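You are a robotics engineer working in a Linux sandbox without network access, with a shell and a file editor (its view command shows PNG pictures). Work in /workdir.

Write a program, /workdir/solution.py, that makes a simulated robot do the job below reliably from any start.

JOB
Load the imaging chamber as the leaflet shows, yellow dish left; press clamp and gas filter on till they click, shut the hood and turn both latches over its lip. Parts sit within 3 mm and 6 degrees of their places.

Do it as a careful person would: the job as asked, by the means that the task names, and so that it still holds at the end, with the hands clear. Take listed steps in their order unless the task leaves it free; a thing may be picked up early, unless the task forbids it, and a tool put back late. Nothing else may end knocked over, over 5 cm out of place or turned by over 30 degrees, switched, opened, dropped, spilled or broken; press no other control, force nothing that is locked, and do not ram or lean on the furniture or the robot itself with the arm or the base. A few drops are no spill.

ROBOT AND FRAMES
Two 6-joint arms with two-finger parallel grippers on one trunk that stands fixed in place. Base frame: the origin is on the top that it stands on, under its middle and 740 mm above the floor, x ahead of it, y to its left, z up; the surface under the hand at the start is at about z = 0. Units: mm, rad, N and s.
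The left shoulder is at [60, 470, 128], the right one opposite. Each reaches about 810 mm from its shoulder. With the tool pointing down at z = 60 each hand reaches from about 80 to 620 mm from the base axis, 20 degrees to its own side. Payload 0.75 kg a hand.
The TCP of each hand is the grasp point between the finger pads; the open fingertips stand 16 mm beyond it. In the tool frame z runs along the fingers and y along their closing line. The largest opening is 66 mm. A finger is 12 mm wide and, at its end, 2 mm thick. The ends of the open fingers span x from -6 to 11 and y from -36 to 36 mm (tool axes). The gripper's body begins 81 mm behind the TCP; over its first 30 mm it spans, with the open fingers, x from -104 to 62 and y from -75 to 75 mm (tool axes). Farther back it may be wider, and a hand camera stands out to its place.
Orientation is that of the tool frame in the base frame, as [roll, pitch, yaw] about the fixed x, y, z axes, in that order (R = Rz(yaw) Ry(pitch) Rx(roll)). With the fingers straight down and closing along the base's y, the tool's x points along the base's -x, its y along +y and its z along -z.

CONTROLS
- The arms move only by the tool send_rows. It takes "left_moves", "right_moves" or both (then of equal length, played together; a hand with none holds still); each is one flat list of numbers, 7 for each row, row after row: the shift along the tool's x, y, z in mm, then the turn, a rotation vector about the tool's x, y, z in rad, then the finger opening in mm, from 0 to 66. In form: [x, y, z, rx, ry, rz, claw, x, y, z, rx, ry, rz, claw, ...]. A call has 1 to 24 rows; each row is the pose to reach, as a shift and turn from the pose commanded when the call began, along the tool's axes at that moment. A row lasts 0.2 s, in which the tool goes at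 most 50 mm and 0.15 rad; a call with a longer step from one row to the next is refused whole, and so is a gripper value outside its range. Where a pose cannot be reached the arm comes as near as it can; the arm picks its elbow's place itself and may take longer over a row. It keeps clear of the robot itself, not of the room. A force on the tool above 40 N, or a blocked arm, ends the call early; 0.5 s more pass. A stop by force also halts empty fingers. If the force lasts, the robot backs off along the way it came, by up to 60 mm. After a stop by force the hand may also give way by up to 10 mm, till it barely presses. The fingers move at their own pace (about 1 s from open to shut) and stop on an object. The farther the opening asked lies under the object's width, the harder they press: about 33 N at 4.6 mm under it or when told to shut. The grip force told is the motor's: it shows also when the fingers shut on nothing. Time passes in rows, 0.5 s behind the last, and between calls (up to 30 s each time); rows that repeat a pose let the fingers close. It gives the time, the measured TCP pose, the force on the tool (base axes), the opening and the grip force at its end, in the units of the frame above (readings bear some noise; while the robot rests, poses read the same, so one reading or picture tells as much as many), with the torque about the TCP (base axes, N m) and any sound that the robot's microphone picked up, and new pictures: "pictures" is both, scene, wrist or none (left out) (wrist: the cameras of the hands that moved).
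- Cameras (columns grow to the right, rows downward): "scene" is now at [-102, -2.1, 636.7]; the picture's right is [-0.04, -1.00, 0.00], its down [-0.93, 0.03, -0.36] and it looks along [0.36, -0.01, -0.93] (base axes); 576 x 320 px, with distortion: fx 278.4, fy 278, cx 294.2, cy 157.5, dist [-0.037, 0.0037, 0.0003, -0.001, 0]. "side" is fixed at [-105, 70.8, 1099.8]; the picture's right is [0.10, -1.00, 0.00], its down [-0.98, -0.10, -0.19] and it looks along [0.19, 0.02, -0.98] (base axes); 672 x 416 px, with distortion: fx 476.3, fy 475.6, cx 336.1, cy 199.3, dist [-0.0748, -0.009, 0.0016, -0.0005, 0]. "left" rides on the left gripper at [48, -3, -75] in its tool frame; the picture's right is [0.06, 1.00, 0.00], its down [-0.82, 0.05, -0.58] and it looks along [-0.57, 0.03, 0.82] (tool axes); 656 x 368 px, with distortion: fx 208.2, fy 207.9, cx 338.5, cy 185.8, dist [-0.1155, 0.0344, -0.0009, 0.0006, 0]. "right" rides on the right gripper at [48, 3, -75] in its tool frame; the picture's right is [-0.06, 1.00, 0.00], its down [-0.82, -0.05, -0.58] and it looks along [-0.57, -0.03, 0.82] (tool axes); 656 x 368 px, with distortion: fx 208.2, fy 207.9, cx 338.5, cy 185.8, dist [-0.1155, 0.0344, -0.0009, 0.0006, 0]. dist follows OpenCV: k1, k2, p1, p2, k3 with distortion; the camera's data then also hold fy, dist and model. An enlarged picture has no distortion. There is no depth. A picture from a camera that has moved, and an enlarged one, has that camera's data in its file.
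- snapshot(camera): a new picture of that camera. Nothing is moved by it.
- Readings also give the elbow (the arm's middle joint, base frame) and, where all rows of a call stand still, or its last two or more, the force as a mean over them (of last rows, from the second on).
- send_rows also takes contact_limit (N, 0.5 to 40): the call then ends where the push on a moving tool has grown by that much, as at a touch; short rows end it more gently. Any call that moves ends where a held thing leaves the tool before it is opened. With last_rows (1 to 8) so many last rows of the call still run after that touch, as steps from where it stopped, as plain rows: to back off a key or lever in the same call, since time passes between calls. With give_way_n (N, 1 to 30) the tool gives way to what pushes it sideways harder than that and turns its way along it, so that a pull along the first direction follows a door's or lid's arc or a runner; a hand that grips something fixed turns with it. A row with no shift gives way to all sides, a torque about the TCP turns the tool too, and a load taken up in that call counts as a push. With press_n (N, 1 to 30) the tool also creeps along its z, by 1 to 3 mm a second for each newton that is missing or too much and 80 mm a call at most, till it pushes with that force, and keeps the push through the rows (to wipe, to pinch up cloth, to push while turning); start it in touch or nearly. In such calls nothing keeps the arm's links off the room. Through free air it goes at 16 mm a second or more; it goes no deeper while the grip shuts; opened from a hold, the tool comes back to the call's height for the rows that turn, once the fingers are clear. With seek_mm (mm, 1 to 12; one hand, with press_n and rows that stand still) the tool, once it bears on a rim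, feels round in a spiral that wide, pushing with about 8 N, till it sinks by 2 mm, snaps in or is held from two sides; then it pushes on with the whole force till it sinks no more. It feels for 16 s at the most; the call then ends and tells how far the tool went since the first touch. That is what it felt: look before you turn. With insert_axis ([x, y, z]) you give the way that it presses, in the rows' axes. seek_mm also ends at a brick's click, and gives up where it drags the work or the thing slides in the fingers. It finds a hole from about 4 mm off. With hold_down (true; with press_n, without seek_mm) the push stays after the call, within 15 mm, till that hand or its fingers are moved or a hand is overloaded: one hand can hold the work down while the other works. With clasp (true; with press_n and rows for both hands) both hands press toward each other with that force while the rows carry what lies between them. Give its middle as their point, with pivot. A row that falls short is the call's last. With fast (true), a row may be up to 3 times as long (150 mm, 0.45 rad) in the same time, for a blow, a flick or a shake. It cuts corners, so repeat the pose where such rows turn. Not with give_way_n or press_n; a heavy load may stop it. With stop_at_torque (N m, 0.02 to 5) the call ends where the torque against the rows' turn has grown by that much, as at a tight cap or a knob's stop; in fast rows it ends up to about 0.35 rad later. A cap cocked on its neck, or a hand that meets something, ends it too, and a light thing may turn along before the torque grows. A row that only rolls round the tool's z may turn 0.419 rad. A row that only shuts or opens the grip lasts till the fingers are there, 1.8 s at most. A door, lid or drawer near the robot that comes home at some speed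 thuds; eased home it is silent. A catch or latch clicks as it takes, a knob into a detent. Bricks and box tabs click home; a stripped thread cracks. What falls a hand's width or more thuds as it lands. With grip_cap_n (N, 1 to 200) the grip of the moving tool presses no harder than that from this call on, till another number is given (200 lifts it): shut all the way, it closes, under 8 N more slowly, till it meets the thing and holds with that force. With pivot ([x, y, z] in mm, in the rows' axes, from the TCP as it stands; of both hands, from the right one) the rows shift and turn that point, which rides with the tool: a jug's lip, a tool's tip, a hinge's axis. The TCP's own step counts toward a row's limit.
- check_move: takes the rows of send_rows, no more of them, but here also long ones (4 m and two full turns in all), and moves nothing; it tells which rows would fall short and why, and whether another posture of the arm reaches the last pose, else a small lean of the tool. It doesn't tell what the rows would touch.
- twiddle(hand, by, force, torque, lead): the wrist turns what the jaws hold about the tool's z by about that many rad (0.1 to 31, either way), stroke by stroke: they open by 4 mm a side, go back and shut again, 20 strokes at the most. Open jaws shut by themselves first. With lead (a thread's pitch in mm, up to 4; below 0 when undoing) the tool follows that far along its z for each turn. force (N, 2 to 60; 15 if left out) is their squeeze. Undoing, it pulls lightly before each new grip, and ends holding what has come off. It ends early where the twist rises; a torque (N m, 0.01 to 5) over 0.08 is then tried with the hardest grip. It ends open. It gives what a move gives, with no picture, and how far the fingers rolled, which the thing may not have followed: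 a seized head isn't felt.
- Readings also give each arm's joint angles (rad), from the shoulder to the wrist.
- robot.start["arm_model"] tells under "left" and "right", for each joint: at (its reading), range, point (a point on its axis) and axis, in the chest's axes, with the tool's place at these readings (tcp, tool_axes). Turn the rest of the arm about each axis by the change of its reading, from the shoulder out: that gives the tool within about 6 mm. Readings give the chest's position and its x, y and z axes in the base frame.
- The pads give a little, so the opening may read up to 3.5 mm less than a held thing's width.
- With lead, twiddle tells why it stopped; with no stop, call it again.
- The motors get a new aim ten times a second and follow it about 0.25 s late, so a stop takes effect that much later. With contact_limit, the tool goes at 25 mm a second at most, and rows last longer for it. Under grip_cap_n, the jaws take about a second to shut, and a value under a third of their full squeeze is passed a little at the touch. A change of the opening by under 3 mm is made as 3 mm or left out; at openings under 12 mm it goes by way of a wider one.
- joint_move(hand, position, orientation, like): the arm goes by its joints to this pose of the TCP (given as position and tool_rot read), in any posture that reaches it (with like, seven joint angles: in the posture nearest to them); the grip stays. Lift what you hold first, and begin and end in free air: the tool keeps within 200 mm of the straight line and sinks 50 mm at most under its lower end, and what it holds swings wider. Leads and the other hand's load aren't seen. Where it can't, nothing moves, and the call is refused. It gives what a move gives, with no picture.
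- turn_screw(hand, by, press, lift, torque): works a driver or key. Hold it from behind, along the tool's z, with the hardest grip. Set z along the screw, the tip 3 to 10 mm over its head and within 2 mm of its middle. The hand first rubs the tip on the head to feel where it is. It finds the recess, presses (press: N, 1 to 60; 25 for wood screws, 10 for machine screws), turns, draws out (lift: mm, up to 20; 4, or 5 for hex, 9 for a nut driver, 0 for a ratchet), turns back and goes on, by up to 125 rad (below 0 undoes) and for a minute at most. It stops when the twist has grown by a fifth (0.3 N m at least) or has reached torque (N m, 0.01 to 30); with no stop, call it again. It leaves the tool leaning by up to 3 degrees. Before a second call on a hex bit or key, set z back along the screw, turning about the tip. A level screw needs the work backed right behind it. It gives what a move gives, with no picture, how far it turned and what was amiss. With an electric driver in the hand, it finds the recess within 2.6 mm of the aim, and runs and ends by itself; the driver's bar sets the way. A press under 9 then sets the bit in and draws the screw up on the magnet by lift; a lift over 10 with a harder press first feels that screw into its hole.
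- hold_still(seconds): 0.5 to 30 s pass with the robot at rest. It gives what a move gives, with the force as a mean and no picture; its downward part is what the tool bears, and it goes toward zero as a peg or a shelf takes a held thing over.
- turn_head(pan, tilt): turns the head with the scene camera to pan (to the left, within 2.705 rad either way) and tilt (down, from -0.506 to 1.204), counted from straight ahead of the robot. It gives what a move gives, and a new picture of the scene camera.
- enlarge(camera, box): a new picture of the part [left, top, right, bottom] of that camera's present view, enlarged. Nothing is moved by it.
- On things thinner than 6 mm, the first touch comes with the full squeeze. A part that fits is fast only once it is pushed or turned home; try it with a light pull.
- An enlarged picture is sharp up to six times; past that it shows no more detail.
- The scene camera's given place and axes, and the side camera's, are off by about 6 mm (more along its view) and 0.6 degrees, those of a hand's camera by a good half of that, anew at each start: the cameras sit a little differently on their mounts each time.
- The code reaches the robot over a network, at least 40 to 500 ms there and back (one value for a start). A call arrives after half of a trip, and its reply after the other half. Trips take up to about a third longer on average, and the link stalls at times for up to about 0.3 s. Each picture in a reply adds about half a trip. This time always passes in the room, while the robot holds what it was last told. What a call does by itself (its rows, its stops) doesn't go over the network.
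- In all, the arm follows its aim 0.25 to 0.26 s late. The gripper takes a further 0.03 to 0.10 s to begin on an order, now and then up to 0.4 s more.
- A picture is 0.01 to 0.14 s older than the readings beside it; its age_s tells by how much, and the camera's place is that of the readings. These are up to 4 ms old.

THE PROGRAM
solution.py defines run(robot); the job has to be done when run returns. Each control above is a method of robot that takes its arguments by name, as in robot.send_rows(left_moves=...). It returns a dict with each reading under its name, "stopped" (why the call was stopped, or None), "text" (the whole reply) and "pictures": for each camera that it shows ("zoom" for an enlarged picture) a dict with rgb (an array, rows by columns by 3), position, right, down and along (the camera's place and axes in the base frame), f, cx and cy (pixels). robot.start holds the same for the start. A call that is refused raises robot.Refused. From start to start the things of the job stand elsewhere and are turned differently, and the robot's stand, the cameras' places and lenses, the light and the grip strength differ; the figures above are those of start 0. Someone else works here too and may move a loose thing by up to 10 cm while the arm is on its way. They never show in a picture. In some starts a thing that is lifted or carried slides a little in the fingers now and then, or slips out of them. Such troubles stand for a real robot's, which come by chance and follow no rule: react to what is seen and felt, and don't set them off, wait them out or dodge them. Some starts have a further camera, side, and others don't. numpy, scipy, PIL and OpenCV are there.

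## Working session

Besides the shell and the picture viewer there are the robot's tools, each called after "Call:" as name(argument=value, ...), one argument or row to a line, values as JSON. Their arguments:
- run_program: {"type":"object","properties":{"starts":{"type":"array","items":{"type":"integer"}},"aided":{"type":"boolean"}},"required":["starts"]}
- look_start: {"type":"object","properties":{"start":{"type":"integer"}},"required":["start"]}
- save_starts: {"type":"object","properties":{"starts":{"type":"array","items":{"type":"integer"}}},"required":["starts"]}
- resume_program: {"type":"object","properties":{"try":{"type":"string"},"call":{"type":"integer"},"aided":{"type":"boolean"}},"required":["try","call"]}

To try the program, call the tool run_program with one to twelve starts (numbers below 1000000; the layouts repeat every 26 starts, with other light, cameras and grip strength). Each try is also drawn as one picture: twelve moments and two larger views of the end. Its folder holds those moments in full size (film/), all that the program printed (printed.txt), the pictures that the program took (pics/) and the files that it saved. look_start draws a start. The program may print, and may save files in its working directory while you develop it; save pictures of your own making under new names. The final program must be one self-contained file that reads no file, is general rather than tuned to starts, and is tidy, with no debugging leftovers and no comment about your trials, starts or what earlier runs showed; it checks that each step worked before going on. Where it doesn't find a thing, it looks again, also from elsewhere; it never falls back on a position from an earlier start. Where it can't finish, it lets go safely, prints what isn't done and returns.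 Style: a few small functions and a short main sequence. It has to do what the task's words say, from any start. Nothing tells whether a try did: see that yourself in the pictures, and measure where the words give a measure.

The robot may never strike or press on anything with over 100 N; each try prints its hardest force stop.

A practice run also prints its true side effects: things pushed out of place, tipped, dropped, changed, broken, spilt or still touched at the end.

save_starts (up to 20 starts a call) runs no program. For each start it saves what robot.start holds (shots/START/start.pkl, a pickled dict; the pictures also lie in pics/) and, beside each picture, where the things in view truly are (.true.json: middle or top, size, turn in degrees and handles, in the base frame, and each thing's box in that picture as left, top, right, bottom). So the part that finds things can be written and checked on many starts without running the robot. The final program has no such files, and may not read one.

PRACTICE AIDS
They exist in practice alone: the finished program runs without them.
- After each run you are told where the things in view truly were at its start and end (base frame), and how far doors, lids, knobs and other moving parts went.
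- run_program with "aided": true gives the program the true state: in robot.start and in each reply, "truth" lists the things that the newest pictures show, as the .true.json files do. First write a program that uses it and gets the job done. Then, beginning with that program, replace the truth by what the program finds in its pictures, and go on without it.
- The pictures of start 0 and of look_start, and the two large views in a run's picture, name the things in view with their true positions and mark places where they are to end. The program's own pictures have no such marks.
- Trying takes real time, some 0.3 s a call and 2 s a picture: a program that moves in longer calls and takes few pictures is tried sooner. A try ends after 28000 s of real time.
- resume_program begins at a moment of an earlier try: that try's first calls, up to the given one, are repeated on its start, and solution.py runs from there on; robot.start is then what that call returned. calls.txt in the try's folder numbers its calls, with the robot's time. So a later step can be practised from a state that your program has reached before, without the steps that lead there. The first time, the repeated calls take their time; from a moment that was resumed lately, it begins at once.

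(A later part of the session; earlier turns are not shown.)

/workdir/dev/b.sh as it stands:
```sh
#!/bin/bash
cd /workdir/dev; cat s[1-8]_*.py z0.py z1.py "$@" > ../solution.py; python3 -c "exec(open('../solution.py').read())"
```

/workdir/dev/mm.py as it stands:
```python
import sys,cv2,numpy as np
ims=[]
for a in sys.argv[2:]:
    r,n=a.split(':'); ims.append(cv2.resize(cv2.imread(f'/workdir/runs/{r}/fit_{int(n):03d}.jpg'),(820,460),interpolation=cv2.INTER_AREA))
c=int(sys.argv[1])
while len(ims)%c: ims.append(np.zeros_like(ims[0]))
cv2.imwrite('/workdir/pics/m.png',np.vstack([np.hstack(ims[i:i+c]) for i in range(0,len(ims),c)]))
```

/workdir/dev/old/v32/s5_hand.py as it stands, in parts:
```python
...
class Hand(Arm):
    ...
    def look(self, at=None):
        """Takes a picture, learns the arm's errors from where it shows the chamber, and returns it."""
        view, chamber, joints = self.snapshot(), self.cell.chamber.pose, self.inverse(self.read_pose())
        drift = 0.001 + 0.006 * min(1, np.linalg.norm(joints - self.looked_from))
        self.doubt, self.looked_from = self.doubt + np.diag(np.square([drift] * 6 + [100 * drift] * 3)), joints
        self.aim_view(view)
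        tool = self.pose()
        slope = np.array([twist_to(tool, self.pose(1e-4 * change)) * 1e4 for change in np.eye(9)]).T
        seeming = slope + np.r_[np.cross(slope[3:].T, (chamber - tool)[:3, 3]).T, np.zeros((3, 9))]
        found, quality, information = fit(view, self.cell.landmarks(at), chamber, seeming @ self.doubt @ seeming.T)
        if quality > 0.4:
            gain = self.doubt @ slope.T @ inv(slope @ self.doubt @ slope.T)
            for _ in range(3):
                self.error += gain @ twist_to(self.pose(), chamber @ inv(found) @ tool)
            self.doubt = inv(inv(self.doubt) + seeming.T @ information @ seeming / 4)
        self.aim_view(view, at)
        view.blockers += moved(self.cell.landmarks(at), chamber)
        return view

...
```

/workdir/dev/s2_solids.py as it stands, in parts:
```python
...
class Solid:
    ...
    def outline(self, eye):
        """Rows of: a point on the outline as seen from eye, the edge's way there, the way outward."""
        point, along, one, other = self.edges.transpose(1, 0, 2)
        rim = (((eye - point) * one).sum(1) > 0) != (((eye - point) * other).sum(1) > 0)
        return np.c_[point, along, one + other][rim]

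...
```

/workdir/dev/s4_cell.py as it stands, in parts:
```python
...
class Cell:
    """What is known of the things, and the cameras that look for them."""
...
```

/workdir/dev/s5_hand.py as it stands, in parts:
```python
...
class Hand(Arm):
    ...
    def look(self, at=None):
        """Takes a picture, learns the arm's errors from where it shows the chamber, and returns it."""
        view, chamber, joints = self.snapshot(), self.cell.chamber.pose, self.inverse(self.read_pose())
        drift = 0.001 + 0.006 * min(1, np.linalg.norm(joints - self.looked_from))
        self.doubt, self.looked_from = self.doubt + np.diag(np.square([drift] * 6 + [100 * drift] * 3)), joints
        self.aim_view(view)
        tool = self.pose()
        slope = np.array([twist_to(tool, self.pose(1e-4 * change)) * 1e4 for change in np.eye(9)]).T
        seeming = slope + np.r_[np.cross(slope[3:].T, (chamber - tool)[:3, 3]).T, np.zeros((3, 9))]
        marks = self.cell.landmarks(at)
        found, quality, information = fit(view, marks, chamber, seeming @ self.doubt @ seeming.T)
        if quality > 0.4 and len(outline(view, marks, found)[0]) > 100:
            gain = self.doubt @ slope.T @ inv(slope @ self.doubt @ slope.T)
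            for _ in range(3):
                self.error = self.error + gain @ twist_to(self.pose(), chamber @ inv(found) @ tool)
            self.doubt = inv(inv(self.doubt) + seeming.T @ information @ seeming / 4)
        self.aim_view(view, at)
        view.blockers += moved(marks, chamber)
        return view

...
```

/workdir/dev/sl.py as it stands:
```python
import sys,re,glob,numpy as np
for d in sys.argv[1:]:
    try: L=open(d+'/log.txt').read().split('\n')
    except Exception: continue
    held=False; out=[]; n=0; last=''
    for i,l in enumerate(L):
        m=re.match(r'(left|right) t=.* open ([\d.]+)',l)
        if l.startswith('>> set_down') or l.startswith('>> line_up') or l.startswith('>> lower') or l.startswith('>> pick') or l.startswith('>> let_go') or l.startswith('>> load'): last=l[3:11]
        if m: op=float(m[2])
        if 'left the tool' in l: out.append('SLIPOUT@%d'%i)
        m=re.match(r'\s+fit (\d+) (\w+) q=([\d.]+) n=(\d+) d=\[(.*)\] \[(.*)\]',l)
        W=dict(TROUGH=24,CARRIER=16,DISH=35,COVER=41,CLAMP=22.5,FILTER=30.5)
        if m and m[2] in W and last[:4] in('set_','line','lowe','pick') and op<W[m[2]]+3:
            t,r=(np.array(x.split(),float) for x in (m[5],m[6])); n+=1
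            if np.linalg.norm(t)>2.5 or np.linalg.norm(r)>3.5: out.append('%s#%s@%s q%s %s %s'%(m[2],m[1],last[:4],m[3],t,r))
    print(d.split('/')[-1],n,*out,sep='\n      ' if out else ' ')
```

Call:
run_program(
  starts=[33,34,35],
  aided=true,
)

```text
start 33: the program ran to its end; ended at 1134 s after 727 calls; force stops 0; side effects: none; picture: runs/035_start33/film.png
truly, at the start (base frame, mm): wick trough middle [313.0, 283.0, 10.0], turned -87.0 degrees; dish carrier middle [202.0, 242.0, 17.0], turned -71.0 degrees; imaging dish middle [98.0, -301.0, 7.0], turned -85.0 degrees; dish cover middle [279.0, -223.0, 5.0], turned -99.0 degrees; imaging dish middle [68.0, -100.0, 7.0], turned -91.0 degrees; dish cover middle [234.0, -299.0, 5.0], turned -92.0 degrees; dish clamp middle [43.0, 227.0, 8.0], turned -83.0 degrees; gas filter middle [369.0, -166.0, 24.0], turned -96.0 degrees; chamber hood middle [316.0, 20.0, 85.0], turned to 105.0 degrees (shut 0.0, open 105.0); filter peg middle [369.0, -166.0, 7.0], turned -96.0 degrees; right hood latch middle [137.0, -36.0, 38.0], turned to 0.0 degrees (shut 90.0, open 0.0); leaflet middle [453.0, 349.0, 133.0], turned -93.0 degrees; left hood latch middle [137.0, 76.0, 38.0], turned to 0.0 degrees (shut 90.0, open 0.0)
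truly, at the end (base frame, mm): wick trough middle [247.0, 20.0, 26.0], turned -90.0 degrees; dish carrier middle [195.0, 20.0, 33.0], turned -90.0 degrees; imaging dish middle [195.0, 54.0, 26.0], turned -86.0 degrees; dish cover middle [195.0, 54.0, 31.0], turned -99.0 degrees; imaging dish middle [195.0, -14.0, 26.0], turned -122.0 degrees; dish cover middle [195.0, -15.0, 31.0], turned -92.0 degrees; dish clamp middle [195.0, 20.0, 45.0], turned -91.0 degrees; gas filter middle [215.0, -90.0, 42.0], turned -67.0 degrees; leaflet middle [453.0, 349.0, 133.0], turned -93.0 degrees; filter peg middle [369.0, -167.0, 7.0], turned -96.0 degrees
truly, parts that move: chamber hood turns from 0 (shut) to 105 (open) degrees: 105 at the start, -0 to 105 on the way, -0 at the end; right hood latch turns from 90 (shut) to 0 (open) degrees: 0 at the start, 0 to 90 on the way, 90 at the end; left hood latch turns from 90 (shut) to 0 (open) degrees: 0 at the start, 0 to 90 on the way, 90 at the end
TEST: put back trough
TEST: put back red dish
TEST: put back clamp
TEST: put back gas filter
TEST: stop in shut_hood
TEST: stop in turn_latch
The chamber is loaded, shut and latched.

start 34: the program ran to its end; ended at 1299 s after 770 calls; force stops 0; side effects: none; picture: runs/035_start34/film.png
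truly, at the start (base frame, mm): wick trough middle [274.0, 217.0, 10.0], turned -91.0 degrees; dish carrier middle [205.0, 242.0, 17.0], turned -87.0 degrees; imaging dish middle [27.0, -271.0, 7.0], turned -120.0 degrees; dish cover middle [214.0, -161.0, 5.0], turned -75.0 degrees; imaging dish middle [72.0, -164.0, 7.0], turned -68.0 degrees; dish cover middle [310.0, -177.0, 5.0], turned -70.0 degrees; dish clamp middle [56.0, 256.0, 8.0], turned -75.0 degrees; gas filter middle [381.0, -177.0, 24.0], turned -59.0 degrees; chamber hood middle [316.0, 20.0, 85.0], turned to 105.0 degrees (shut 0.0, open 105.0); leaflet middle [452.0, 387.0, 133.0], turned -101.0 degrees; filter peg middle [381.0, -177.0, 7.0], turned -59.0 degrees; right hood latch middle [137.0, -36.0, 38.0], turned to 0.0 degrees (shut 90.0, open 0.0); left hood latch middle [137.0, 76.0, 38.0], turned to 0.0 degrees (shut 90.0, open 0.0)
truly, at the end (base frame, mm): wick trough middle [248.0, 19.0, 26.0], turned -90.0 degrees; dish carrier middle [196.0, 20.0, 33.0], turned -90.0 degrees; imaging dish middle [196.0, 54.0, 26.0], turned -120.0 degrees; dish cover middle [196.0, 54.0, 31.0], turned -75.0 degrees; imaging dish middle [196.0, -14.0, 26.0], turned -53.0 degrees; dish cover middle [195.0, -14.0, 31.0], turned -25.0 degrees; dish clamp middle [196.0, 20.0, 45.0], turned -90.0 degrees; gas filter middle [215.0, -90.0, 42.0], turned -45.0 degrees; leaflet middle [452.0, 387.0, 133.0], turned -101.0 degrees; filter peg middle [381.0, -177.0, 7.0], turned -59.0 degrees
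truly, parts that move: chamber hood turns from 0 (shut) to 105 (open) degrees: 105 at the start, -0 to 105 on the way, -0 at the end; right hood latch turns from 90 (shut) to 0 (open) degrees: 0 at the start, 0 to 90 on the way, 90 at the end; left hood latch turns from 90 (shut) to 0 (open) degrees: 0 at the start, 0 to 90 on the way, 90 at the end
TEST: put back trough
TEST: put back red dish
TEST: put back clamp
TEST: put back gas filter
TEST: stop in shut_hood
TEST: stop in turn_latch
The chamber is loaded, shut and latched.

start 35: the program ran to its end; ended at 1361 s after 868 calls; force stops 0; side effects: none; picture: runs/035_start35/film.png
truly, at the start (base frame, mm): wick trough middle [237.0, 330.0, 10.0], turned -79.0 degrees; dish carrier middle [150.0, 306.0, 17.0], turned -97.0 degrees; imaging dish middle [-3.0, -167.0, 7.0], turned -80.0 degrees; dish cover middle [157.0, -150.0, 5.0], turned -90.0 degrees; imaging dish middle [92.0, -132.0, 7.0], turned -114.0 degrees; dish cover middle [22.0, -90.0, 5.0], turned -73.0 degrees; dish clamp middle [7.0, 206.0, 8.0], turned -76.0 degrees; gas filter middle [280.0, -200.0, 24.0], turned -107.0 degrees; leaflet middle [402.0, 367.0, 133.0], turned -92.0 degrees; chamber hood middle [266.0, 70.0, 85.0], turned to 105.0 degrees (shut 0.0, open 105.0); filter peg middle [280.0, -200.0, 7.0], turned -107.0 degrees; left hood latch middle [87.0, 126.0, 38.0], turned to 0.0 degrees (shut 90.0, open 0.0)
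truly, at the end (base frame, mm): wick trough middle [198.0, 70.0, 26.0], turned -90.0 degrees; dish carrier middle [146.0, 70.0, 33.0], turned -90.0 degrees; imaging dish middle [145.0, 104.0, 26.0], turned -79.0 degrees; dish cover middle [146.0, 36.0, 31.0], turned -90.0 degrees; imaging dish middle [146.0, 36.0, 26.0], turned -120.0 degrees; dish cover middle [145.0, 104.0, 31.0], turned -73.0 degrees; dish clamp middle [146.0, 70.0, 45.0], turned -90.0 degrees; gas filter middle [165.0, -40.0, 42.0], turned -123.0 degrees; leaflet middle [402.0, 367.0, 133.0], turned -92.0 degrees; filter peg middle [279.0, -201.0, 7.0], turned -107.0 degrees; left hood latch middle [88.0, 125.0, 38.0], turned to 90.0 degrees (shut 90.0, open 0.0)
truly, parts that move: chamber hood turns from 0 (shut) to 105 (open) degrees: 105 at the start, -0 to 105 on the way, -0 at the end; left hood latch turns from 90 (shut) to 0 (open) degrees: 0 at the start, 0 to 90 on the way, 90 at the end; right hood latch turns from 90 (shut) to 0 (open) degrees: 0 at the start, 0 to 90 on the way, 90 at the end
something is in the way of the left hand
TEST: put back trough
something is in the way of the left hand
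something is in the way of the left hand
the red dish is not where it was
TEST: put back red dish
TEST: put back clamp
TEST: put back gas filter
TEST: stop in shut_hood
TEST: stop in turn_latch
The chamber is loaded, shut and latched.
```

```bash
cd /workdir; python3 dev/stats.py runs/035_* | cut -c1-260; grep -B14 -A1 "in the way" runs/035_start35/log.txt | grep -v "look err" | cut -c1-170; grep -n "plan " runs/035_start35/log.txt | head -5
```

```text
035_start33 Fmax 23@clamp mark 0.00#228 othe 0.64#4 LEAF 0.98#6 TROU 0.63#23 CARR 0.76#72 DISH 0.47#32 COVE 0.55#166 CLAM 0.70#218 FILT 0.59#266 HOOD 0.00#277 LATC 0.75#308
    seated 0.3/0.9 0.2/0.7 0.1/-0.1 0.9/0.0 1.3/0.1 0.3/-0.5 | relower {} | ['!! TEST: put back trough@trough', '!! TEST: put back red dish@red dish', '!! TEST: put back clamp@clamp', '!! TEST: put back gas filter@gas filter', '!! TEST: stop in shut_hood@shut_
035_start34 Fmax 28@clamp mark 0.20#273 othe 0.67#2 LEAF 0.98#6 TROU 0.71#49 CARR 0.83#117 DISH 0.43#120 COVE 0.54#204 CLAM 0.74#251 FILT 0.56#274 HOOD 0.00#310 LATC 0.45#341
    seated 0.9/0.1 0.5/0.4 0.5/0.3 0.6/0.2 0.4/0.2 0.3/0.0 | relower {'trough': 7} | ['!! TEST: put back trough@trough', '!! TEST: put back red dish@red dish', '!! TEST: put back clamp@clamp', '!! TEST: put back gas filter@gas filter', '!! TEST: stop in shut_h
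035_start35 Fmax 24@clamp mark 0.36#322 othe 0.61#2 LEAF 0.98#6 TROU 0.58#27 CARR 0.83#142 DISH 0.00#187 COVE 0.51#245 CLAM 0.74#313 FILT 0.59#333 HOOD 0.00#364 LATC 0.46#387
    seated 0.5/0.4 0.5/-0.1 0.6/0.1 0.2/0.1 0.7/-0.7 0.2/-0.6 | relower {'gas filter': 2} | ['!! something is in the way of the left hand@trough', '!! TEST: put back trough@trough', '!! something is in the way of the left hand@trough', '!! something is in the 
    fit 24 marks q=0.95 n=92 d=[7.4 1.5 7.4] [-0.6  0.3  0.2]
    fit 25 TROUGH q=0.97 n=252 d=[0.1 0.9 0.5] [-0.2 -0.7 -0.1]
left t=85 rows 8 at [186.9  59.2  63.6] F [ 0.9 -0.9  4.7] open 23.1 
  settled miss [ 0.3 -0.8  2.9] [-0.4 -0.2  0.1] sag [ -1.  -13.7  -6.3   0.6  -1.8  -1. ]
left t=86 rows 1 at [186.9  59.3  63.3] F [ 0.6 -0.5  4.1] open 23.1 
    fit 26 marks q=0.93 n=91 d=[7.8 1.5 8.7] [-0.4  0.2  0. ]
    fit 27 TROUGH q=0.58 n=252 d=[-0.  -0.   0.1] [-0.   0.1  0. ]
    fit 28 TROUGH q=0.58 n=252 d=[-0.1  0.   0.1] [-0.   0.2  0. ]
>> line_up
left t=89 rows 6 at [186.8  58.8  58.9] F [ 0.  -1.4 14.4] open 23.1 
left t=91 rows 6 at [186.6  59.   58.7] F [ 0.  -5.1 15.5] open 23.1 
  settled miss [ 0.3  0.6 -3.4] [0.8 0.4 0.3] sag [  0.3 -11.7  -3.2  -1.3  -6.2   0.7]
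!! something is in the way of the left hand
left t=92 rows 1 at [186.7  58.9  58.6] F [-2.6  7.4 11.2] open 23.1 
--
left t=223 rows 1 at [185.5  34.9  85.9] F [-2.  12.4 -2.1] open 23.1 
    fit 69 marks q=0.97 n=72 d=[7.7 1.5 9.4] [-0.7  0.1  0.2]
    fit 70 TROUGH q=0.87 n=203 d=[0.1 0.5 0.3] [-0.2 -0.7  0. ]
left t=226 rows 8 at [187.2  35.4  63.9] F [ 0.4 -0.2  3.8] open 23.1 
  settled miss [-0.3 -1.1  2.6] [-0.3 -0.1 -0. ] sag [ -0.3 -15.6  -8.1   0.1   0.1  -1.8]
left t=226 rows 1 at [187.3  35.5  63.7] F [-0.2 -0.1  3.4] open 23.1 
    fit 71 marks q=0.97 n=72 d=[7.6 1.7 8.7] [-0.7  0.3  0.3]
    fit 72 TROUGH q=0.97 n=202 d=[-0.   0.1  0.1] [0. 0. 0.]
>> line_up
left t=229 rows 6 at [187.4  34.4  59.8] F [ 0.6  1.  10. ] open 23.1 
left t=230 rows 6 at [187.3  33.8  59.3] F [-0.4 -1.8 16.2] open 23.1 
  settled miss [-0.7  1.6 -3.9] [0.4 0.3 0.3] sag [ -0.8 -13.   -4.2   0.5  -4.1  -3. ]
!! something is in the way of the left hand
left t=231 rows 1 at [187.3  33.3  58.9] F [ 0.1 -1.1 13.8] open 23.1 
--
>> offset trough
   offset 0.38 4.62 [-0.2 -0.1  3.6] [-0.8  0.2  0.1]
left t=307 rows 6 at [187.6  15.8  55. ] F [-0.6  1.3 14. ] open 23.5 
left t=309 rows 6 at [187.4  16.   54.7] F [-0.1  4.9 13.2] open 23.1 
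  settled miss [-0.5  0.3 -1.8] [ 0.3  0.1 -0.1] sag [ 0.1 -0.2  0.4 -6.3  0.5 -0.2]
left t=310 rows 1 at [187.4  16.   54.7] F [ 0.1  4.7 14.7] open 23.1 
    fit 96 marks q=0.98 n=84 d=[7.1 1.  8.2] [-0.8  0.4  0.2]
    fit 97 TROUGH q=0.95 n=161 d=[-0.5  0.2  2.3] [-0.6  0.1 -0.1]
>> offset trough
   offset 0.29 4.96 [-0.  -0.2  3.9] [-0.9 -0.1  0.1]
left t=312 rows 6 at [187.5  15.5  54.6] F [ 2.5 -9.3 14.6] open 23.1 
left t=314 rows 6 at [187.6  15.   54.3] F [-0.4 -2.8 21.5] open 23.1 
  settled miss [-0.2  0.9 -4.2] [ 0.4 -0.  -0.2] sag [-0.4  2.5  4.2 -4.8 -5.4 -1.4]
!! something is in the way of the left hand
left t=315 rows 1 at [187.8  14.7  54.3] F [ 0.5 -1.7 21.5] open 23.1 
34:   plan left yaw -80.0 lean -0.0 [ 2.6  0.  28. ] seat yaw -90.0 0.8s
121:   plan left yaw -80.0 lean -0.0 [-22.4   0.   28. ] seat yaw -90.0 1.4s
211:   plan left yaw -80.0 lean -0.0 [27.6  0.  28. ] seat yaw -90.0 1.6s
297:   plan left yaw -80.0 lean -0.0 [47.6  0.  28. ] seat yaw -90.0 1.5s
405:   plan left yaw -80.0 lean -0.0 [-42.4   0.   28. ] seat yaw -90.0 1.8s
```

```bash
cd /workdir/dev; python3 - <<'E'
def sub(f,a,b):
    s=open(f).read(); assert s.count(a)==1,(f,a,s.count(a)); open(f,'w').write(s.replace(a,b))
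sub('s5_hand.py','if quality > 0.4 and len(outline(view, marks, found)[0]) > 100:','if quality > 0.4:')
E
cat > zn.py <<'E'

_set_up=Cell.set_up
def _su(cell):
    _set_up(cell); cell.cameras=["scene"]
Cell.set_up=_su
E
./b.sh zn.py; grep -n -A40 ">> set_down trough" ../runs/035_start34/log.txt | grep -E "marks|offset [0-9]" | head -20
```

```text
76-    fit 25 marks q=0.95 n=50 d=[-4.6  2.3  1.4] [ 0.3 -0.2  0.1]
82-    fit 27 marks q=0.95 n=46 d=[-4.4  2.4  1.4] [ 0.3 -0.2  0.1]
91-    fit 29 marks q=0.95 n=44 d=[-4.1  2.3  1.6] [ 0.2 -0.2  0.1]
95-   offset 0.69 -1.59 [ 0.   0.6 -1.8] [ 0.2 -0.1  0.2]
169-    fit 48 marks q=0.89 n=84 d=[-4.6  2.4  0.1] [ 0.  -0.1  0.3]
175-    fit 50 marks q=0.93 n=74 d=[-4.4  2.2  0.2] [-0.  -0.   0.1]
183-    fit 52 marks q=0.84 n=63 d=[-4.2  2.   0.2] [-0.   0.   0.2]
187-   offset 0.34 -1.55 [-0.1  0.3 -1.7] [0.1 0.2 0. ]
195-    fit 54 marks q=0.87 n=53 d=[-4.3  2.  -0. ] [ 0.1 -0.   0.2]
199-   offset 0.32 5.24 [-0.1 -0.3  5. ] [-0.2 -0.1  0. ]
202-    fit 56 marks q=0.89 n=64 d=[-4.4  2.1  0.3] [-0.  -0.   0.2]
```

Call:
run_program(
  starts=[35,36,38,52,53,54,55,56],
  aided=true,
)

```text
start 35: the program ran to its end; ended at 750 s after 475 calls; force stops 0; side effects: none; picture: runs/036_start35/film.png
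truly, at the start (base frame, mm): wick trough middle [237.0, 330.0, 10.0], turned -79.0 degrees; dish carrier middle [150.0, 306.0, 17.0], turned -97.0 degrees; imaging dish middle [-3.0, -167.0, 7.0], turned -80.0 degrees; dish cover middle [157.0, -150.0, 5.0], turned -90.0 degrees; imaging dish middle [92.0, -132.0, 7.0], turned -114.0 degrees; dish cover middle [22.0, -90.0, 5.0], turned -73.0 degrees; dish clamp middle [7.0, 206.0, 8.0], turned -76.0 degrees; gas filter middle [280.0, -200.0, 24.0], turned -107.0 degrees; leaflet middle [402.0, 367.0, 133.0], turned -92.0 degrees; chamber hood middle [266.0, 70.0, 85.0], turned to 105.0 degrees (shut 0.0, open 105.0); filter peg middle [280.0, -200.0, 7.0], turned -107.0 degrees; left hood latch middle [87.0, 126.0, 38.0], turned to 0.0 degrees (shut 90.0, open 0.0)
truly, at the end (base frame, mm): wick trough middle [197.0, 70.0, 26.0], turned -90.0 degrees; dish carrier middle [146.0, 69.0, 33.0], turned -90.0 degrees; imaging dish middle [146.0, 104.0, 26.0], turned -79.0 degrees; dish cover middle [146.0, 36.0, 31.0], turned -98.0 degrees; imaging dish middle [146.0, 36.0, 26.0], turned -115.0 degrees; dish cover middle [146.0, 104.0, 31.0], turned -57.0 degrees; dish clamp middle [146.0, 69.0, 45.0], turned -90.0 degrees; gas filter middle [165.0, -40.0, 42.0], turned -109.0 degrees; leaflet middle [402.0, 367.0, 133.0], turned -92.0 degrees; filter peg middle [280.0, -200.0, 7.0], turned -107.0 degrees; left hood latch middle [88.0, 125.0, 38.0], turned to 90.0 degrees (shut 90.0, open 0.0)
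truly, parts that move: chamber hood turns from 0 (shut) to 105 (open) degrees: 105 at the start, -0 to 105 on the way, -0 at the end; left hood latch turns from 90 (shut) to 0 (open) degrees: 0 at the start, 0 to 90 on the way, 90 at the end; right hood latch turns from 90 (shut) to 0 (open) degrees: 0 at the start, 0 to 90 on the way, 90 at the end
the cover of the red dish is not where it was
The chamber is loaded, shut and latched.

start 36: the program ran to its end; ended at 748 s after 485 calls; force stops 0; side effects: none; picture: runs/036_start36/film.png
truly, at the start (base frame, mm): wick trough middle [304.0, 240.0, 10.0], turned -83.0 degrees; dish carrier middle [212.0, 256.0, 17.0], turned -82.0 degrees; imaging dish middle [62.0, -135.0, 7.0], turned -58.0 degrees; dish cover middle [177.0, -154.0, 5.0], turned -103.0 degrees; imaging dish middle [91.0, -213.0, 7.0], turned -108.0 degrees; dish cover middle [114.0, -298.0, 5.0], turned -62.0 degrees; dish clamp middle [89.0, 213.0, 8.0], turned -105.0 degrees; gas filter middle [302.0, -259.0, 24.0], turned -90.0 degrees; chamber hood middle [316.0, 20.0, 85.0], turned to 105.0 degrees (shut 0.0, open 105.0); filter peg middle [302.0, -259.0, 7.0], turned -90.0 degrees; right hood latch middle [137.0, -36.0, 38.0], turned to 0.0 degrees (shut 90.0, open 0.0); left hood latch middle [137.0, 76.0, 38.0], turned to 0.0 degrees (shut 90.0, open 0.0); leaflet middle [443.0, 404.0, 133.0], turned -89.0 degrees
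truly, at the end (base frame, mm): wick trough middle [247.0, 19.0, 26.0], turned -90.0 degrees; dish carrier middle [196.0, 19.0, 33.0], turned -90.0 degrees; imaging dish middle [196.0, 53.0, 26.0], turned -58.0 degrees; dish cover middle [195.0, 52.0, 31.0], turned -103.0 degrees; imaging dish middle [196.0, -14.0, 26.0], turned -135.0 degrees; dish cover middle [196.0, -15.0, 31.0], turned -91.0 degrees; dish clamp middle [196.0, 19.0, 45.0], turned -90.0 degrees; gas filter middle [215.0, -90.0, 42.0], turned -91.0 degrees; leaflet middle [443.0, 404.0, 133.0], turned -89.0 degrees; filter peg middle [302.0, -259.0, 7.0], turned -90.0 degrees
truly, parts that move: chamber hood turns from 0 (shut) to 105 (open) degrees: 105 at the start, 0 to 105 on the way, -0 at the end; right hood latch turns from 90 (shut) to 0 (open) degrees: 0 at the start, 0 to 90 on the way, 90 at the end; left hood latch turns from 90 (shut) to 0 (open) degrees: 0 at the start, 0 to 90 on the way, 90 at the end
The chamber is loaded, shut and latched.

start 38: the program ran to its end; ended at 835 s after 470 calls; force stops 0; side effects: none; picture: runs/036_start38/film.png
truly, at the start (base frame, mm): wick trough middle [327.0, 219.0, 10.0], turned -92.0 degrees; dish carrier middle [192.0, 222.0, 17.0], turned -81.0 degrees; imaging dish middle [150.0, -290.0, 7.0], turned -91.0 degrees; dish cover middle [70.0, -71.0, 5.0], turned -71.0 degrees; imaging dish middle [48.0, -184.0, 7.0], turned -87.0 degrees; dish cover middle [229.0, -291.0, 5.0], turned -109.0 degrees; dish clamp middle [65.0, 202.0, 8.0], turned -73.0 degrees; gas filter middle [358.0, -155.0, 24.0], turned -88.0 degrees; chamber hood middle [316.0, 20.0, 85.0], turned to 105.0 degrees (shut 0.0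, open 105.0); filter peg middle [358.0, -155.0, 7.0], turned -88.0 degrees; left hood latch middle [137.0, 76.0, 38.0], turned to 0.0 degrees (shut 90.0, open 0.0); right hood latch middle [137.0, -36.0, 38.0], turned to 0.0 degrees (shut 90.0, open 0.0); leaflet middle [464.0, 382.0, 133.0], turned -93.0 degrees
truly, at the end (base frame, mm): wick trough middle [247.0, 20.0, 26.0], turned -90.0 degrees; dish carrier middle [196.0, 19.0, 33.0], turned -90.0 degrees; imaging dish middle [195.0, 53.0, 26.0], turned -76.0 degrees; dish cover middle [195.0, 52.0, 31.0], turned -87.0 degrees; imaging dish middle [195.0, -14.0, 26.0], turned -87.0 degrees; dish cover middle [195.0, -15.0, 31.0], turned -109.0 degrees; dish clamp middle [196.0, 19.0, 45.0], turned -90.0 degrees; gas filter middle [215.0, -90.0, 42.0], turned -72.0 degrees; leaflet middle [464.0, 382.0, 133.0], turned -93.0 degrees; filter peg middle [357.0, -156.0, 7.0], turned -88.0 degrees
truly, parts that move: chamber hood turns from 0 (shut) to 105 (open) degrees: 105 at the start, -0 to 105 on the way, -0 at the end; left hood latch turns from 90 (shut) to 0 (open) degrees: 0 at the start, 0 to 90 on the way, 90 at the end; right hood latch turns from 90 (shut) to 0 (open) degrees: 0 at the start, 0 to 90 on the way, 90 at the end
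the yellow dish is not where it was
The chamber is loaded, shut and latched.

start 52: the program ran to its end; ended at 814 s after 470 calls; force stops 0; side effects: none; picture: runs/036_start52/film.png
truly, at the start (base frame, mm): wick trough middle [270.0, 264.0, 10.0], turned -84.0 degrees; dish carrier middle [160.0, 316.0, 17.0], turned -97.0 degrees; imaging dish middle [65.0, -191.0, 7.0], turned -87.0 degrees; dish cover middle [148.0, -149.0, 5.0], turned -57.0 degrees; imaging dish middle [51.0, -98.0, 7.0], turned -87.0 degrees; dish cover middle [208.0, -230.0, 5.0], turned -61.0 degrees; dish clamp middle [10.0, 288.0, 8.0], turned -57.0 degrees; gas filter middle [260.0, -126.0, 24.0], turned -76.0 degrees; leaflet middle [423.0, 340.0, 133.0], turned -88.0 degrees; chamber hood middle [266.0, 70.0, 85.0], turned to 105.0 degrees (shut 0.0, open 105.0); filter peg middle [260.0, -126.0, 7.0], turned -76.0 degrees
truly, at the end (base frame, mm): wick trough middle [198.0, 70.0, 26.0], turned -90.0 degrees; dish carrier middle [146.0, 70.0, 33.0], turned -90.0 degrees; imaging dish middle [146.0, 104.0, 26.0], turned -87.0 degrees; dish cover middle [146.0, 103.0, 31.0], turned -69.0 degrees; imaging dish middle [146.0, 36.0, 26.0], turned -86.0 degrees; dish cover middle [146.0, 36.0, 31.0], turned -61.0 degrees; dish clamp middle [146.0, 70.0, 45.0], turned -90.0 degrees; gas filter middle [165.0, -40.0, 42.0], turned -106.0 degrees; leaflet middle [423.0, 340.0, 133.0], turned -88.0 degrees; filter peg middle [260.0, -127.0, 7.0], turned -76.0 degrees; left hood latch middle [88.0, 125.0, 38.0], turned to 90.0 degrees (shut 90.0, open 0.0)
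truly, parts that move: chamber hood turns from 0 (shut) to 105 (open) degrees: 105 at the start, -0 to 105 on the way, -0 at the end; left hood latch turns from 90 (shut) to 0 (open) degrees: 0 at the start, 0 to 90 on the way, 90 at the end; right hood latch turns from 90 (shut) to 0 (open) degrees: 0 at the start, 0 to 90 on the way, 90 at the end
The chamber is loaded, shut and latched.

start 53: the program ran to its end; ended at 863 s after 447 calls; force stops 0; side effects: none; picture: runs/036_start53/film.png
truly, at the start (base frame, mm): wick trough middle [253.0, 232.0, 10.0], turned -86.0 degrees; dish carrier middle [171.0, 263.0, 17.0], turned -93.0 degrees; imaging dish middle [99.0, -271.0, 7.0], turned -90.0 degrees; dish cover middle [76.0, -176.0, 5.0], turned -74.0 degrees; imaging dish middle [12.0, -108.0, 7.0], turned -80.0 degrees; dish cover middle [173.0, -203.0, 5.0], turned -128.0 degrees; dish clamp middle [90.0, 270.0, 8.0], turned -87.0 degrees; gas filter middle [309.0, -230.0, 24.0], turned -101.0 degrees; chamber hood middle [266.0, 20.0, 85.0], turned to 105.0 degrees (shut 0.0, open 105.0); leaflet middle [393.0, 366.0, 133.0], turned -87.0 degrees; right hood latch middle [87.0, -36.0, 38.0], turned to 0.0 degrees (shut 90.0, open 0.0); filter peg middle [309.0, -230.0, 7.0], turned -101.0 degrees; left hood latch middle [87.0, 76.0, 38.0], turned to 0.0 degrees (shut 90.0, open 0.0)
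truly, at the end (base frame, mm): wick trough middle [197.0, 20.0, 26.0], turned -90.0 degrees; dish carrier middle [147.0, 19.0, 33.0], turned -90.0 degrees; imaging dish middle [147.0, 54.0, 26.0], turned -91.0 degrees; dish cover middle [147.0, 53.0, 31.0], turned -74.0 degrees; imaging dish middle [146.0, -15.0, 26.0], turned -80.0 degrees; dish cover middle [146.0, -15.0, 31.0], turned -129.0 degrees; dish clamp middle [147.0, 19.0, 45.0], turned -90.0 degrees; gas filter middle [165.0, -90.0, 42.0], turned -101.0 degrees; leaflet middle [393.0, 366.0, 133.0], turned -87.0 degrees; filter peg middle [308.0, -230.0, 7.0], turned -101.0 degrees
truly, parts that move: chamber hood turns from 0 (shut) to 105 (open) degrees: 105 at the start, -0 to 105 on the way, -0 at the end; right hood latch turns from 90 (shut) to 0 (open) degrees: 0 at the start, 0 to 90 on the way, 90 at the end; left hood latch turns from 90 (shut) to 0 (open) degrees: 0 at the start, 0 to 90 on the way, 90 at the end
The chamber is loaded, shut and latched.

start 54: the program ran to its end; ended at 721 s after 465 calls; force stops 0; side effects: none; picture: runs/036_start54/film.png
truly, at the start (base frame, mm): wick trough middle [260.0, 280.0, 10.0], turned -92.0 degrees; dish carrier middle [155.0, 281.0, 17.0], turned -107.0 degrees; imaging dish middle [8.0, -217.0, 7.0], turned -100.0 degrees; dish cover middle [158.0, -110.0, 5.0], turned -101.0 degrees; imaging dish middle [9.0, -129.0, 7.0], turned -115.0 degrees; dish cover middle [212.0, -211.0, 5.0], turned -102.0 degrees; dish clamp middle [11.0, 239.0, 8.0], turned -70.0 degrees; gas filter middle [306.0, -193.0, 24.0], turned -81.0 degrees; leaflet middle [394.0, 328.0, 133.0], turned -90.0 degrees; filter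 peg middle [306.0, -193.0, 7.0], turned -81.0 degrees; chamber hood middle [266.0, 70.0, 85.0], turned to 105.0 degrees (shut 0.0, open 105.0); left hood latch middle [87.0, 126.0, 38.0], turned to 0.0 degrees (shut 90.0, open 0.0)
truly, at the end (base frame, mm): wick trough middle [198.0, 71.0, 26.0], turned -90.0 degrees; dish carrier middle [147.0, 69.0, 33.0], turned -90.0 degrees; imaging dish middle [147.0, 103.0, 26.0], turned -102.0 degrees; dish cover middle [147.0, 103.0, 31.0], turned -70.0 degrees; imaging dish middle [147.0, 36.0, 26.0], turned -102.0 degrees; dish cover middle [147.0, 35.0, 31.0], turned -102.0 degrees; dish clamp middle [147.0, 69.0, 45.0], turned -91.0 degrees; gas filter middle [165.0, -40.0, 42.0], turned -82.0 degrees; leaflet middle [394.0, 328.0, 133.0], turned -90.0 degrees; filter peg middle [306.0, -193.0, 7.0], turned -81.0 degrees; left hood latch middle [88.0, 125.0, 38.0], turned to 90.0 degrees (shut 90.0, open 0.0)
truly, parts that move: chamber hood turns from 0 (shut) to 105 (open) degrees: 105 at the start, -0 to 105 on the way, -0 at the end; left hood latch turns from 90 (shut) to 0 (open) degrees: 0 at the start, 0 to 90 on the way, 90 at the end; right hood latch turns from 90 (shut) to 0 (open) degrees: 0 at the start, 0 to 90 on the way, 90 at the end
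the carrier has been moved
The chamber is loaded, shut and latched.

start 55: the program ran to its end; ended at 752 s after 477 calls; force stops 0; side effects: none; picture: runs/036_start55/film.png
truly, at the start (base frame, mm): wick trough middle [265.0, 300.0, 10.0], turned -97.0 degrees; dish carrier middle [182.0, 221.0, 17.0], turned -89.0 degrees; imaging dish middle [36.0, -205.0, 7.0], turned -103.0 degrees; dish cover middle [188.0, -159.0, 5.0], turned -62.0 degrees; imaging dish middle [144.0, -238.0, 7.0], turned -88.0 degrees; dish cover middle [241.0, -289.0, 5.0], turned -81.0 degrees; dish clamp middle [15.0, 191.0, 8.0], turned -75.0 degrees; gas filter middle [340.0, -243.0, 24.0], turned -113.0 degrees; chamber hood middle [316.0, 20.0, 85.0], turned to 105.0 degrees (shut 0.0, open 105.0); filter peg middle [340.0, -243.0, 7.0], turned -113.0 degrees; leaflet middle [455.0, 329.0, 133.0], turned -98.0 degrees; left hood latch middle [137.0, 76.0, 38.0], turned to 0.0 degrees (shut 90.0, open 0.0); right hood latch middle [137.0, -36.0, 38.0], turned to 0.0 degrees (shut 90.0, open 0.0)
truly, at the end (base frame, mm): wick trough middle [247.0, 20.0, 26.0], turned -90.0 degrees; dish carrier middle [196.0, 19.0, 33.0], turned -90.0 degrees; imaging dish middle [196.0, 53.0, 26.0], turned -103.0 degrees; dish cover middle [196.0, 52.0, 31.0], turned -61.0 degrees; imaging dish middle [196.0, -15.0, 26.0], turned -88.0 degrees; dish cover middle [196.0, -15.0, 31.0], turned -76.0 degrees; dish clamp middle [196.0, 19.0, 45.0], turned -90.0 degrees; gas filter middle [215.0, -90.0, 42.0], turned -113.0 degrees; leaflet middle [455.0, 329.0, 133.0], turned -98.0 degrees; filter peg middle [340.0, -243.0, 7.0], turned -113.0 degrees
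truly, parts that move: chamber hood turns from 0 (shut) to 105 (open) degrees: 105 at the start, -0 to 105 on the way, -0 at the end; left hood latch turns from 90 (shut) to 0 (open) degrees: 0 at the start, 0 to 90 on the way, 90 at the end; right hood latch turns from 90 (shut) to 0 (open) degrees: 0 at the start, 0 to 90 on the way, 90 at the end
the cover of the red dish is not where it was
The chamber is loaded, shut and latched.

start 56: the program ran to its end; ended at 764 s after 490 calls; force stops 0; side effects: none; picture: runs/036_start56/film.png
truly, at the start (base frame, mm): wick trough middle [240.0, 294.0, 10.0], turned -81.0 degrees; dish carrier middle [141.0, 305.0, 17.0], turned -81.0 degrees; imaging dish middle [36.0, -251.0, 7.0], turned -88.0 degrees; dish cover middle [136.0, -123.0, 5.0], turned -83.0 degrees; imaging dish middle [53.0, -165.0, 7.0], turned -64.0 degrees; dish cover middle [232.0, -248.0, 5.0], turned -62.0 degrees; dish clamp middle [16.0, 290.0, 8.0], turned -94.0 degrees; gas filter middle [297.0, -145.0, 24.0], turned -105.0 degrees; chamber hood middle [266.0, 70.0, 85.0], turned to 105.0 degrees (shut 0.0, open 105.0); filter peg middle [297.0, -145.0, 7.0], turned -105.0 degrees; right hood latch middle [87.0, 14.0, 38.0], turned to 0.0 degrees (shut 90.0, open 0.0); leaflet middle [394.0, 403.0, 133.0], turned -91.0 degrees; left hood latch middle [87.0, 126.0, 38.0], turned to 0.0 degrees (shut 90.0, open 0.0)
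truly, at the end (base frame, mm): wick trough middle [197.0, 69.0, 26.0], turned -90.0 degrees; dish carrier middle [146.0, 69.0, 33.0], turned -90.0 degrees; imaging dish middle [145.0, 103.0, 26.0], turned -88.0 degrees; dish cover middle [145.0, 103.0, 31.0], turned -99.0 degrees; imaging dish middle [146.0, 36.0, 26.0], turned -64.0 degrees; dish cover middle [145.0, 35.0, 31.0], turned -62.0 degrees; dish clamp middle [146.0, 69.0, 45.0], turned -90.0 degrees; gas filter middle [165.0, -40.0, 42.0], turned -106.0 degrees; leaflet middle [394.0, 403.0, 133.0], turned -91.0 degrees; filter peg middle [296.0, -146.0, 7.0], turned -105.0 degrees; left hood latch middle [88.0, 125.0, 38.0], turned to 90.0 degrees (shut 90.0, open 0.0)
truly, parts that move: chamber hood turns from 0 (shut) to 105 (open) degrees: 105 at the start, -0 to 105 on the way, -0 at the end; right hood latch turns from 90 (shut) to 0 (open) degrees: 0 at the start, 0 to 90 on the way, 90 at the end; left hood latch turns from 90 (shut) to 0 (open) degrees: 0 at the start, 0 to 90 on the way, 90 at the end
The chamber is loaded, shut and latched.
```

```bash
cd /workdir; python3 dev/stats.py runs/036_* | sed "s/'!! The chamber is loaded[^']*'//" | cut -c1-230; python3 dev/sl.py runs/036_*
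```

```text
036_start35 Fmax 28@clamp mark 0.53#100 othe 0.64#2 LEAF 0.98#6 TROU 0.58#29 CARR 0.80#58 DISH 0.51#37 COVE 0.00#144 CLAM 0.79#179 FILT 0.60#195 HOOD 0.17#205 LATC 0.49#223
    seated 0.4/0.1 0.7/0.3 0.4/-0.0 0.5/0.0 0.5/-0.1 0.3/-0.4 | relower {} | ['!! the cover of the red dish is not where it was@c.red dish', ]
036_start36 Fmax 28@clamp mark 0.14#174 othe 0.65#4 LEAF 0.98#6 TROU 0.58#29 CARR 0.78#66 DISH 0.47#70 COVE 0.61#154 CLAM 0.74#175 FILT 0.60#182 HOOD 0.15#202 LATC 0.45#217
    seated 1.1/1.5 0.7/-0.2 0.3/-0.2 0.3/-0.2 1.0/-0.5 0.8/-0.6 | relower {'trough': 2} | []
036_start38 Fmax 23@yellow dish mark 0.53#47 othe 0.66#2 LEAF 0.98#6 TROU 0.83#7 CARR 0.48#60 DISH 0.00#74 COVE 0.58#139 CLAM 0.78#183 FILT 0.63#197 HOOD 0.00#208 LATC 0.41#224
    seated 0.4/0.3 0.4/0.1 0.5/0.1 0.9/-0.0 0.7/-0.5 0.8/-0.5 | relower {} | ['!! the yellow dish is not where it was@yellow dish', ]
036_start52 Fmax 28@clamp mark 0.45#21 othe 0.64#2 LEAF 0.23#6 TROU 0.76#20 CARR 0.69#58 DISH 0.57#36 COVE 0.54#122 CLAM 0.72#166 FILT 0.57#176 HOOD 0.19#196 LATC 0.61#211
    seated 0.7/1.2 0.5/-0.1 0.6/-0.2 0.7/-0.0 0.2/-0.7 0.4/-0.7 | relower {} | []
036_start53 Fmax 26@clamp mark 0.09#186 othe 0.64#2 LEAF 0.97#6 TROU 0.43#25 CARR 0.70#59 DISH 0.53#37 COVE 0.51#146 CLAM 0.76#174 FILT 0.60#180 HOOD 0.07#199 LATC 0.48#215
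    seated 0.8/0.5 0.1/0.7 0.6/-0.2 1.1/-0.1 0.3/-0.0 1.2/-0.3 | relower {} | []
036_start54 Fmax 28@clamp mark 0.07#195 othe 0.60#2 LEAF 0.72#6 TROU 0.58#25 CARR 0.03#47 DISH 0.62#113 COVE 0.45#136 CLAM 0.69#182 FILT 0.57#200 HOOD 0.19#212 LATC 0.48#225
    seated 1.3/0.5 1.0/0.5 0.5/-0.3 0.8/-0.2 1.4/-0.1 0.4/-0.7 | relower {} | ['!! the carrier has been moved@carrier', ]
036_start55 Fmax 29@clamp mark 0.22#155 othe 0.67#2 LEAF 0.98#6 TROU 0.78#32 CARR 0.85#58 DISH 0.44#88 COVE 0.00#143 CLAM 0.76#177 FILT 0.54#197 HOOD 0.13#205 LATC 0.75#220
    seated 0.8/0.8 0.5/0.5 0.2/-0.1 0.5/0.1 0.9/-0.6 0.9/-0.7 | relower {} | ['!! the cover of the red dish is not where it was@c.red dish', ]
036_start56 Fmax 30@clamp mark 0.01#192 othe 0.64#2 LEAF 0.98#6 TROU 0.68#25 CARR 0.75#59 DISH 0.55#36 COVE 0.46#131 CLAM 0.78#180 FILT 0.49#186 HOOD 0.17#206 LATC 0.47#221
    seated 0.5/0.6 0.8/0.1 0.4/-0.3 0.4/-0.1 0.5/-0.2 0.6/-0.4 | relower {'yellow dish': 2} | []
036_start35 43
036_start36
      44
      COVER#132@pick q0.68 [-3.4  0.2  0.7] [ 0.8  0.6 -0.2]
      CLAMP#177@set_ q0.77 [ 0.1  0.1 -0.2] [-0.3 -0.5 -5.6]
036_start38
      41
      COVER#137@pick q0.72 [2.4 0.8 0.5] [ 0.4 -0.1  0. ]
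036_start52 39
036_start53
      44
      COVER#123@pick q0.61 [-3.  -0.2  0.5] [ 0.6 -0.4 -0.1]
036_start54
      43
      COVER#136@pick q0.45 [-4.6 -0.4  0.4] [-0.2 -0.6  0.1]
      COVER#137@pick q0.46 [-4.6 -0.4  0.4] [-0.2 -0.7  0.3]
      COVER#159@pick q0.72 [-2.6 -0.4  1.2] [ 0.3 -0.5 -0. ]
      CLAMP#182@set_ q0.69 [-0.   0.2 -0.4] [-0.  -0.5 -5.7]
      FILTER#201@set_ q0.65 [ 0.2 -0.3  2.6] [ 1.2 -0.3  0. ]
036_start55 41
036_start56 46
```

```bash
cd /workdir; for x in "036_start54 136" "036_start36 132" "036_start53 123" "036_start38 137"; do set -- $x; grep -B12 "fit $2 COVER" runs/$1/log.txt | grep -v -E "look err|>> offset" | cut -c1-150; echo; done; sed -n '/>> load trough/,/>> plan/p' runs/036_start52/log.txt | head -8; python3 dev/mm.py 2 036_start54:136 036_start52:6 036_start38:224 036_start56:186 036_start55:88 036_start53:25
```

```text
left t=357 rows 1 at [ 160.4 -113.5   25.3] F [ 0.8 -2.9  4.8] open 57.0 
    fit 133 marks q=0.55 n=23 d=[ 0.1  0.1 -0.1] [ 0.  -0.  -0.1]
    fit 134 COVER q=0.84 n=102 d=[ 0.2 -0.1  0.1] [-0.1  0.  -0. ]
   offset 0.58 0.02 [-0.3 -0.5  0. ] [ 0.  0. -0.]
left t=359 rows 3 at [ 161.3 -113.9   20.6] F [ 0.1 -5.9  4.3] open 57.0 
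left t=360 rows 1 at [ 156.3 -114.6   19.5] F [-3.2 12.   1.9] open 39.4 
left t=362 rows 6 at [ 156.3 -113.9   38.1] F [-0.3 -1.1 -7.6] open 39.4 
left t=363 rows 1 at [ 156.6 -114.    38.7] F [ 0.  -1.9 -7.9] open 39.4 
    fit 135 marks q=0.57 n=25 d=[ 0.2 -0.1 -0.1] [-0. -0.  0.]
    fit 136 COVER q=0.45 n=84 d=[-4.6 -0.4  0.4] [-0.2 -0.6  0.1]

right t=375 rows 1 at [ 174.6 -150.9   20.8] F [0.5 1.5 5.1] open 57.1 
    fit 129 marks q=0.63 n=673 d=[-0.4  0.3 -0.2] [-0.   0.1  0. ]
    fit 130 COVER q=0.88 n=102 d=[ 0.2 -0.2  0.4] [ 0.1  0.  -0. ]
   offset 0.31 -1.31 [-0.3  0.  -1.3] [ 0.   0.  -0.3]
right t=376 rows 3 at [ 174.6 -151.8   16.6] F [-0.5 -2.5  5.2] open 57.1 
right t=378 rows 1 at [ 171.7 -151.1   16.7] F [-2.2 -0.9  4.9] open 39.2 
right t=380 rows 6 at [ 172.  -151.3   42.3] F [ 0.3  0.5 -8.2] open 39.2 
right t=381 rows 1 at [ 172.1 -151.1   42.4] F [ 0.3  1.3 -7.3] open 39.2 
    fit 131 marks q=0.67 n=513 d=[0.4 0.3 0. ] [ 0.1 -0.   0. ]
    fit 132 COVER q=0.68 n=86 d=[-3.4  0.2  0.7] [ 0.8  0.6 -0.2]

right t=419 rows 1 at [  70.5 -173.1   19.7] F [-0.1  1.4  4.3] open 57.2 
    fit 120 marks q=0.63 n=332 d=[ 0.4  0.8 -0.1] [-0.1 -0.1 -0.1]
    fit 121 COVER q=0.85 n=102 d=[-0.  -1.   0.1] [ 0.1  0.2 -0. ]
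   offset 1.88 -2.39 [-0.6  1.8 -2.4] [0.  0.  0.1]
right t=421 rows 3 at [  70.4 -174.    17. ] F [0.  1.6 5.6] open 57.2 
right t=423 rows 1 at [  67.4 -174.4   16. ] F [-1.7  4.9  4.1] open 39.1 
right t=425 rows 6 at [  68.1 -173.    42.5] F [ 0.   0.  -8.9] open 39.1 
right t=426 rows 1 at [  68.  -172.7   42.8] F [ 0.2  0.6 -8. ] open 39.1 
    fit 122 marks q=0.63 n=309 d=[-0.1 -0.1 -0. ] [0. 0. 0.]
    fit 123 COVER q=0.61 n=84 d=[-3.  -0.2  0.5] [ 0.6 -0.4 -0.1]

right t=427 rows 1 at [ 76.9 -66.9  20.1] F [-0.7  2.3  5.4] open 56.7 
    fit 134 marks q=0.92 n=40 d=[-0.3 -0.7  0.6] [ 0.   0.1 -0. ]
    fit 135 COVER q=0.86 n=102 d=[ 0.4  0.6 -0.8] [ 0.1  0.  -0. ]
   offset 2.62 -3.71 [ 0.7  2.5 -3.7] [0.  0.  0.2]
right t=428 rows 3 at [ 77.3 -66.2  15.9] F [0.3 0.2 6.6] open 56.7 
right t=430 rows 1 at [ 79.9 -66.   16. ] F [ 0.2 -0.5  7.1] open 39.5 
right t=432 rows 6 at [ 79.9 -66.4  39.6] F [-1.  -0.9 -8.5] open 39.5 
right t=433 rows 1 at [ 80.4 -66.1  40. ] F [-0.8 -0.5 -8. ] open 39.5 
    fit 136 marks q=0.60 n=135 d=[ 0.1  0.4 -0.5] [-0.   0.1  0. ]
    fit 137 COVER q=0.72 n=83 d=[2.4 0.8 0.5] [ 0.4 -0.1  0. ]

>> load trough
    fit 6 LEAFLET q=0.23 n=60 d=[-2.1  5.  -0.2] [-0.  -0.   0.2]
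    fit 7 LEAFLET q=0.85 n=109 d=[-2.6 -3.3 -0.6] [-0.3  0.2 -0.2]
    fit 8 TROUGH q=0.83 n=266 d=[-0.4  0.8 -0.9] [-0.1 -0.   0.1]
    fit 9 CARRIER q=0.95 n=250 d=[0.5 0.1 0.3] [-0.1  0.   0.8]
    fit 10 DISH q=0.84 n=100 d=[-1.2  1.7 -0.7] [ 0.   0.  -0.1]
    fit 11 DISH q=0.85 n=100 d=[-1.3  0.8 -0.8] [0.  0.  0.1]
    fit 12 COVER q=0.90 n=102 d=[-1.1  0.7 -1.4] [0.  0.  0.1]
```

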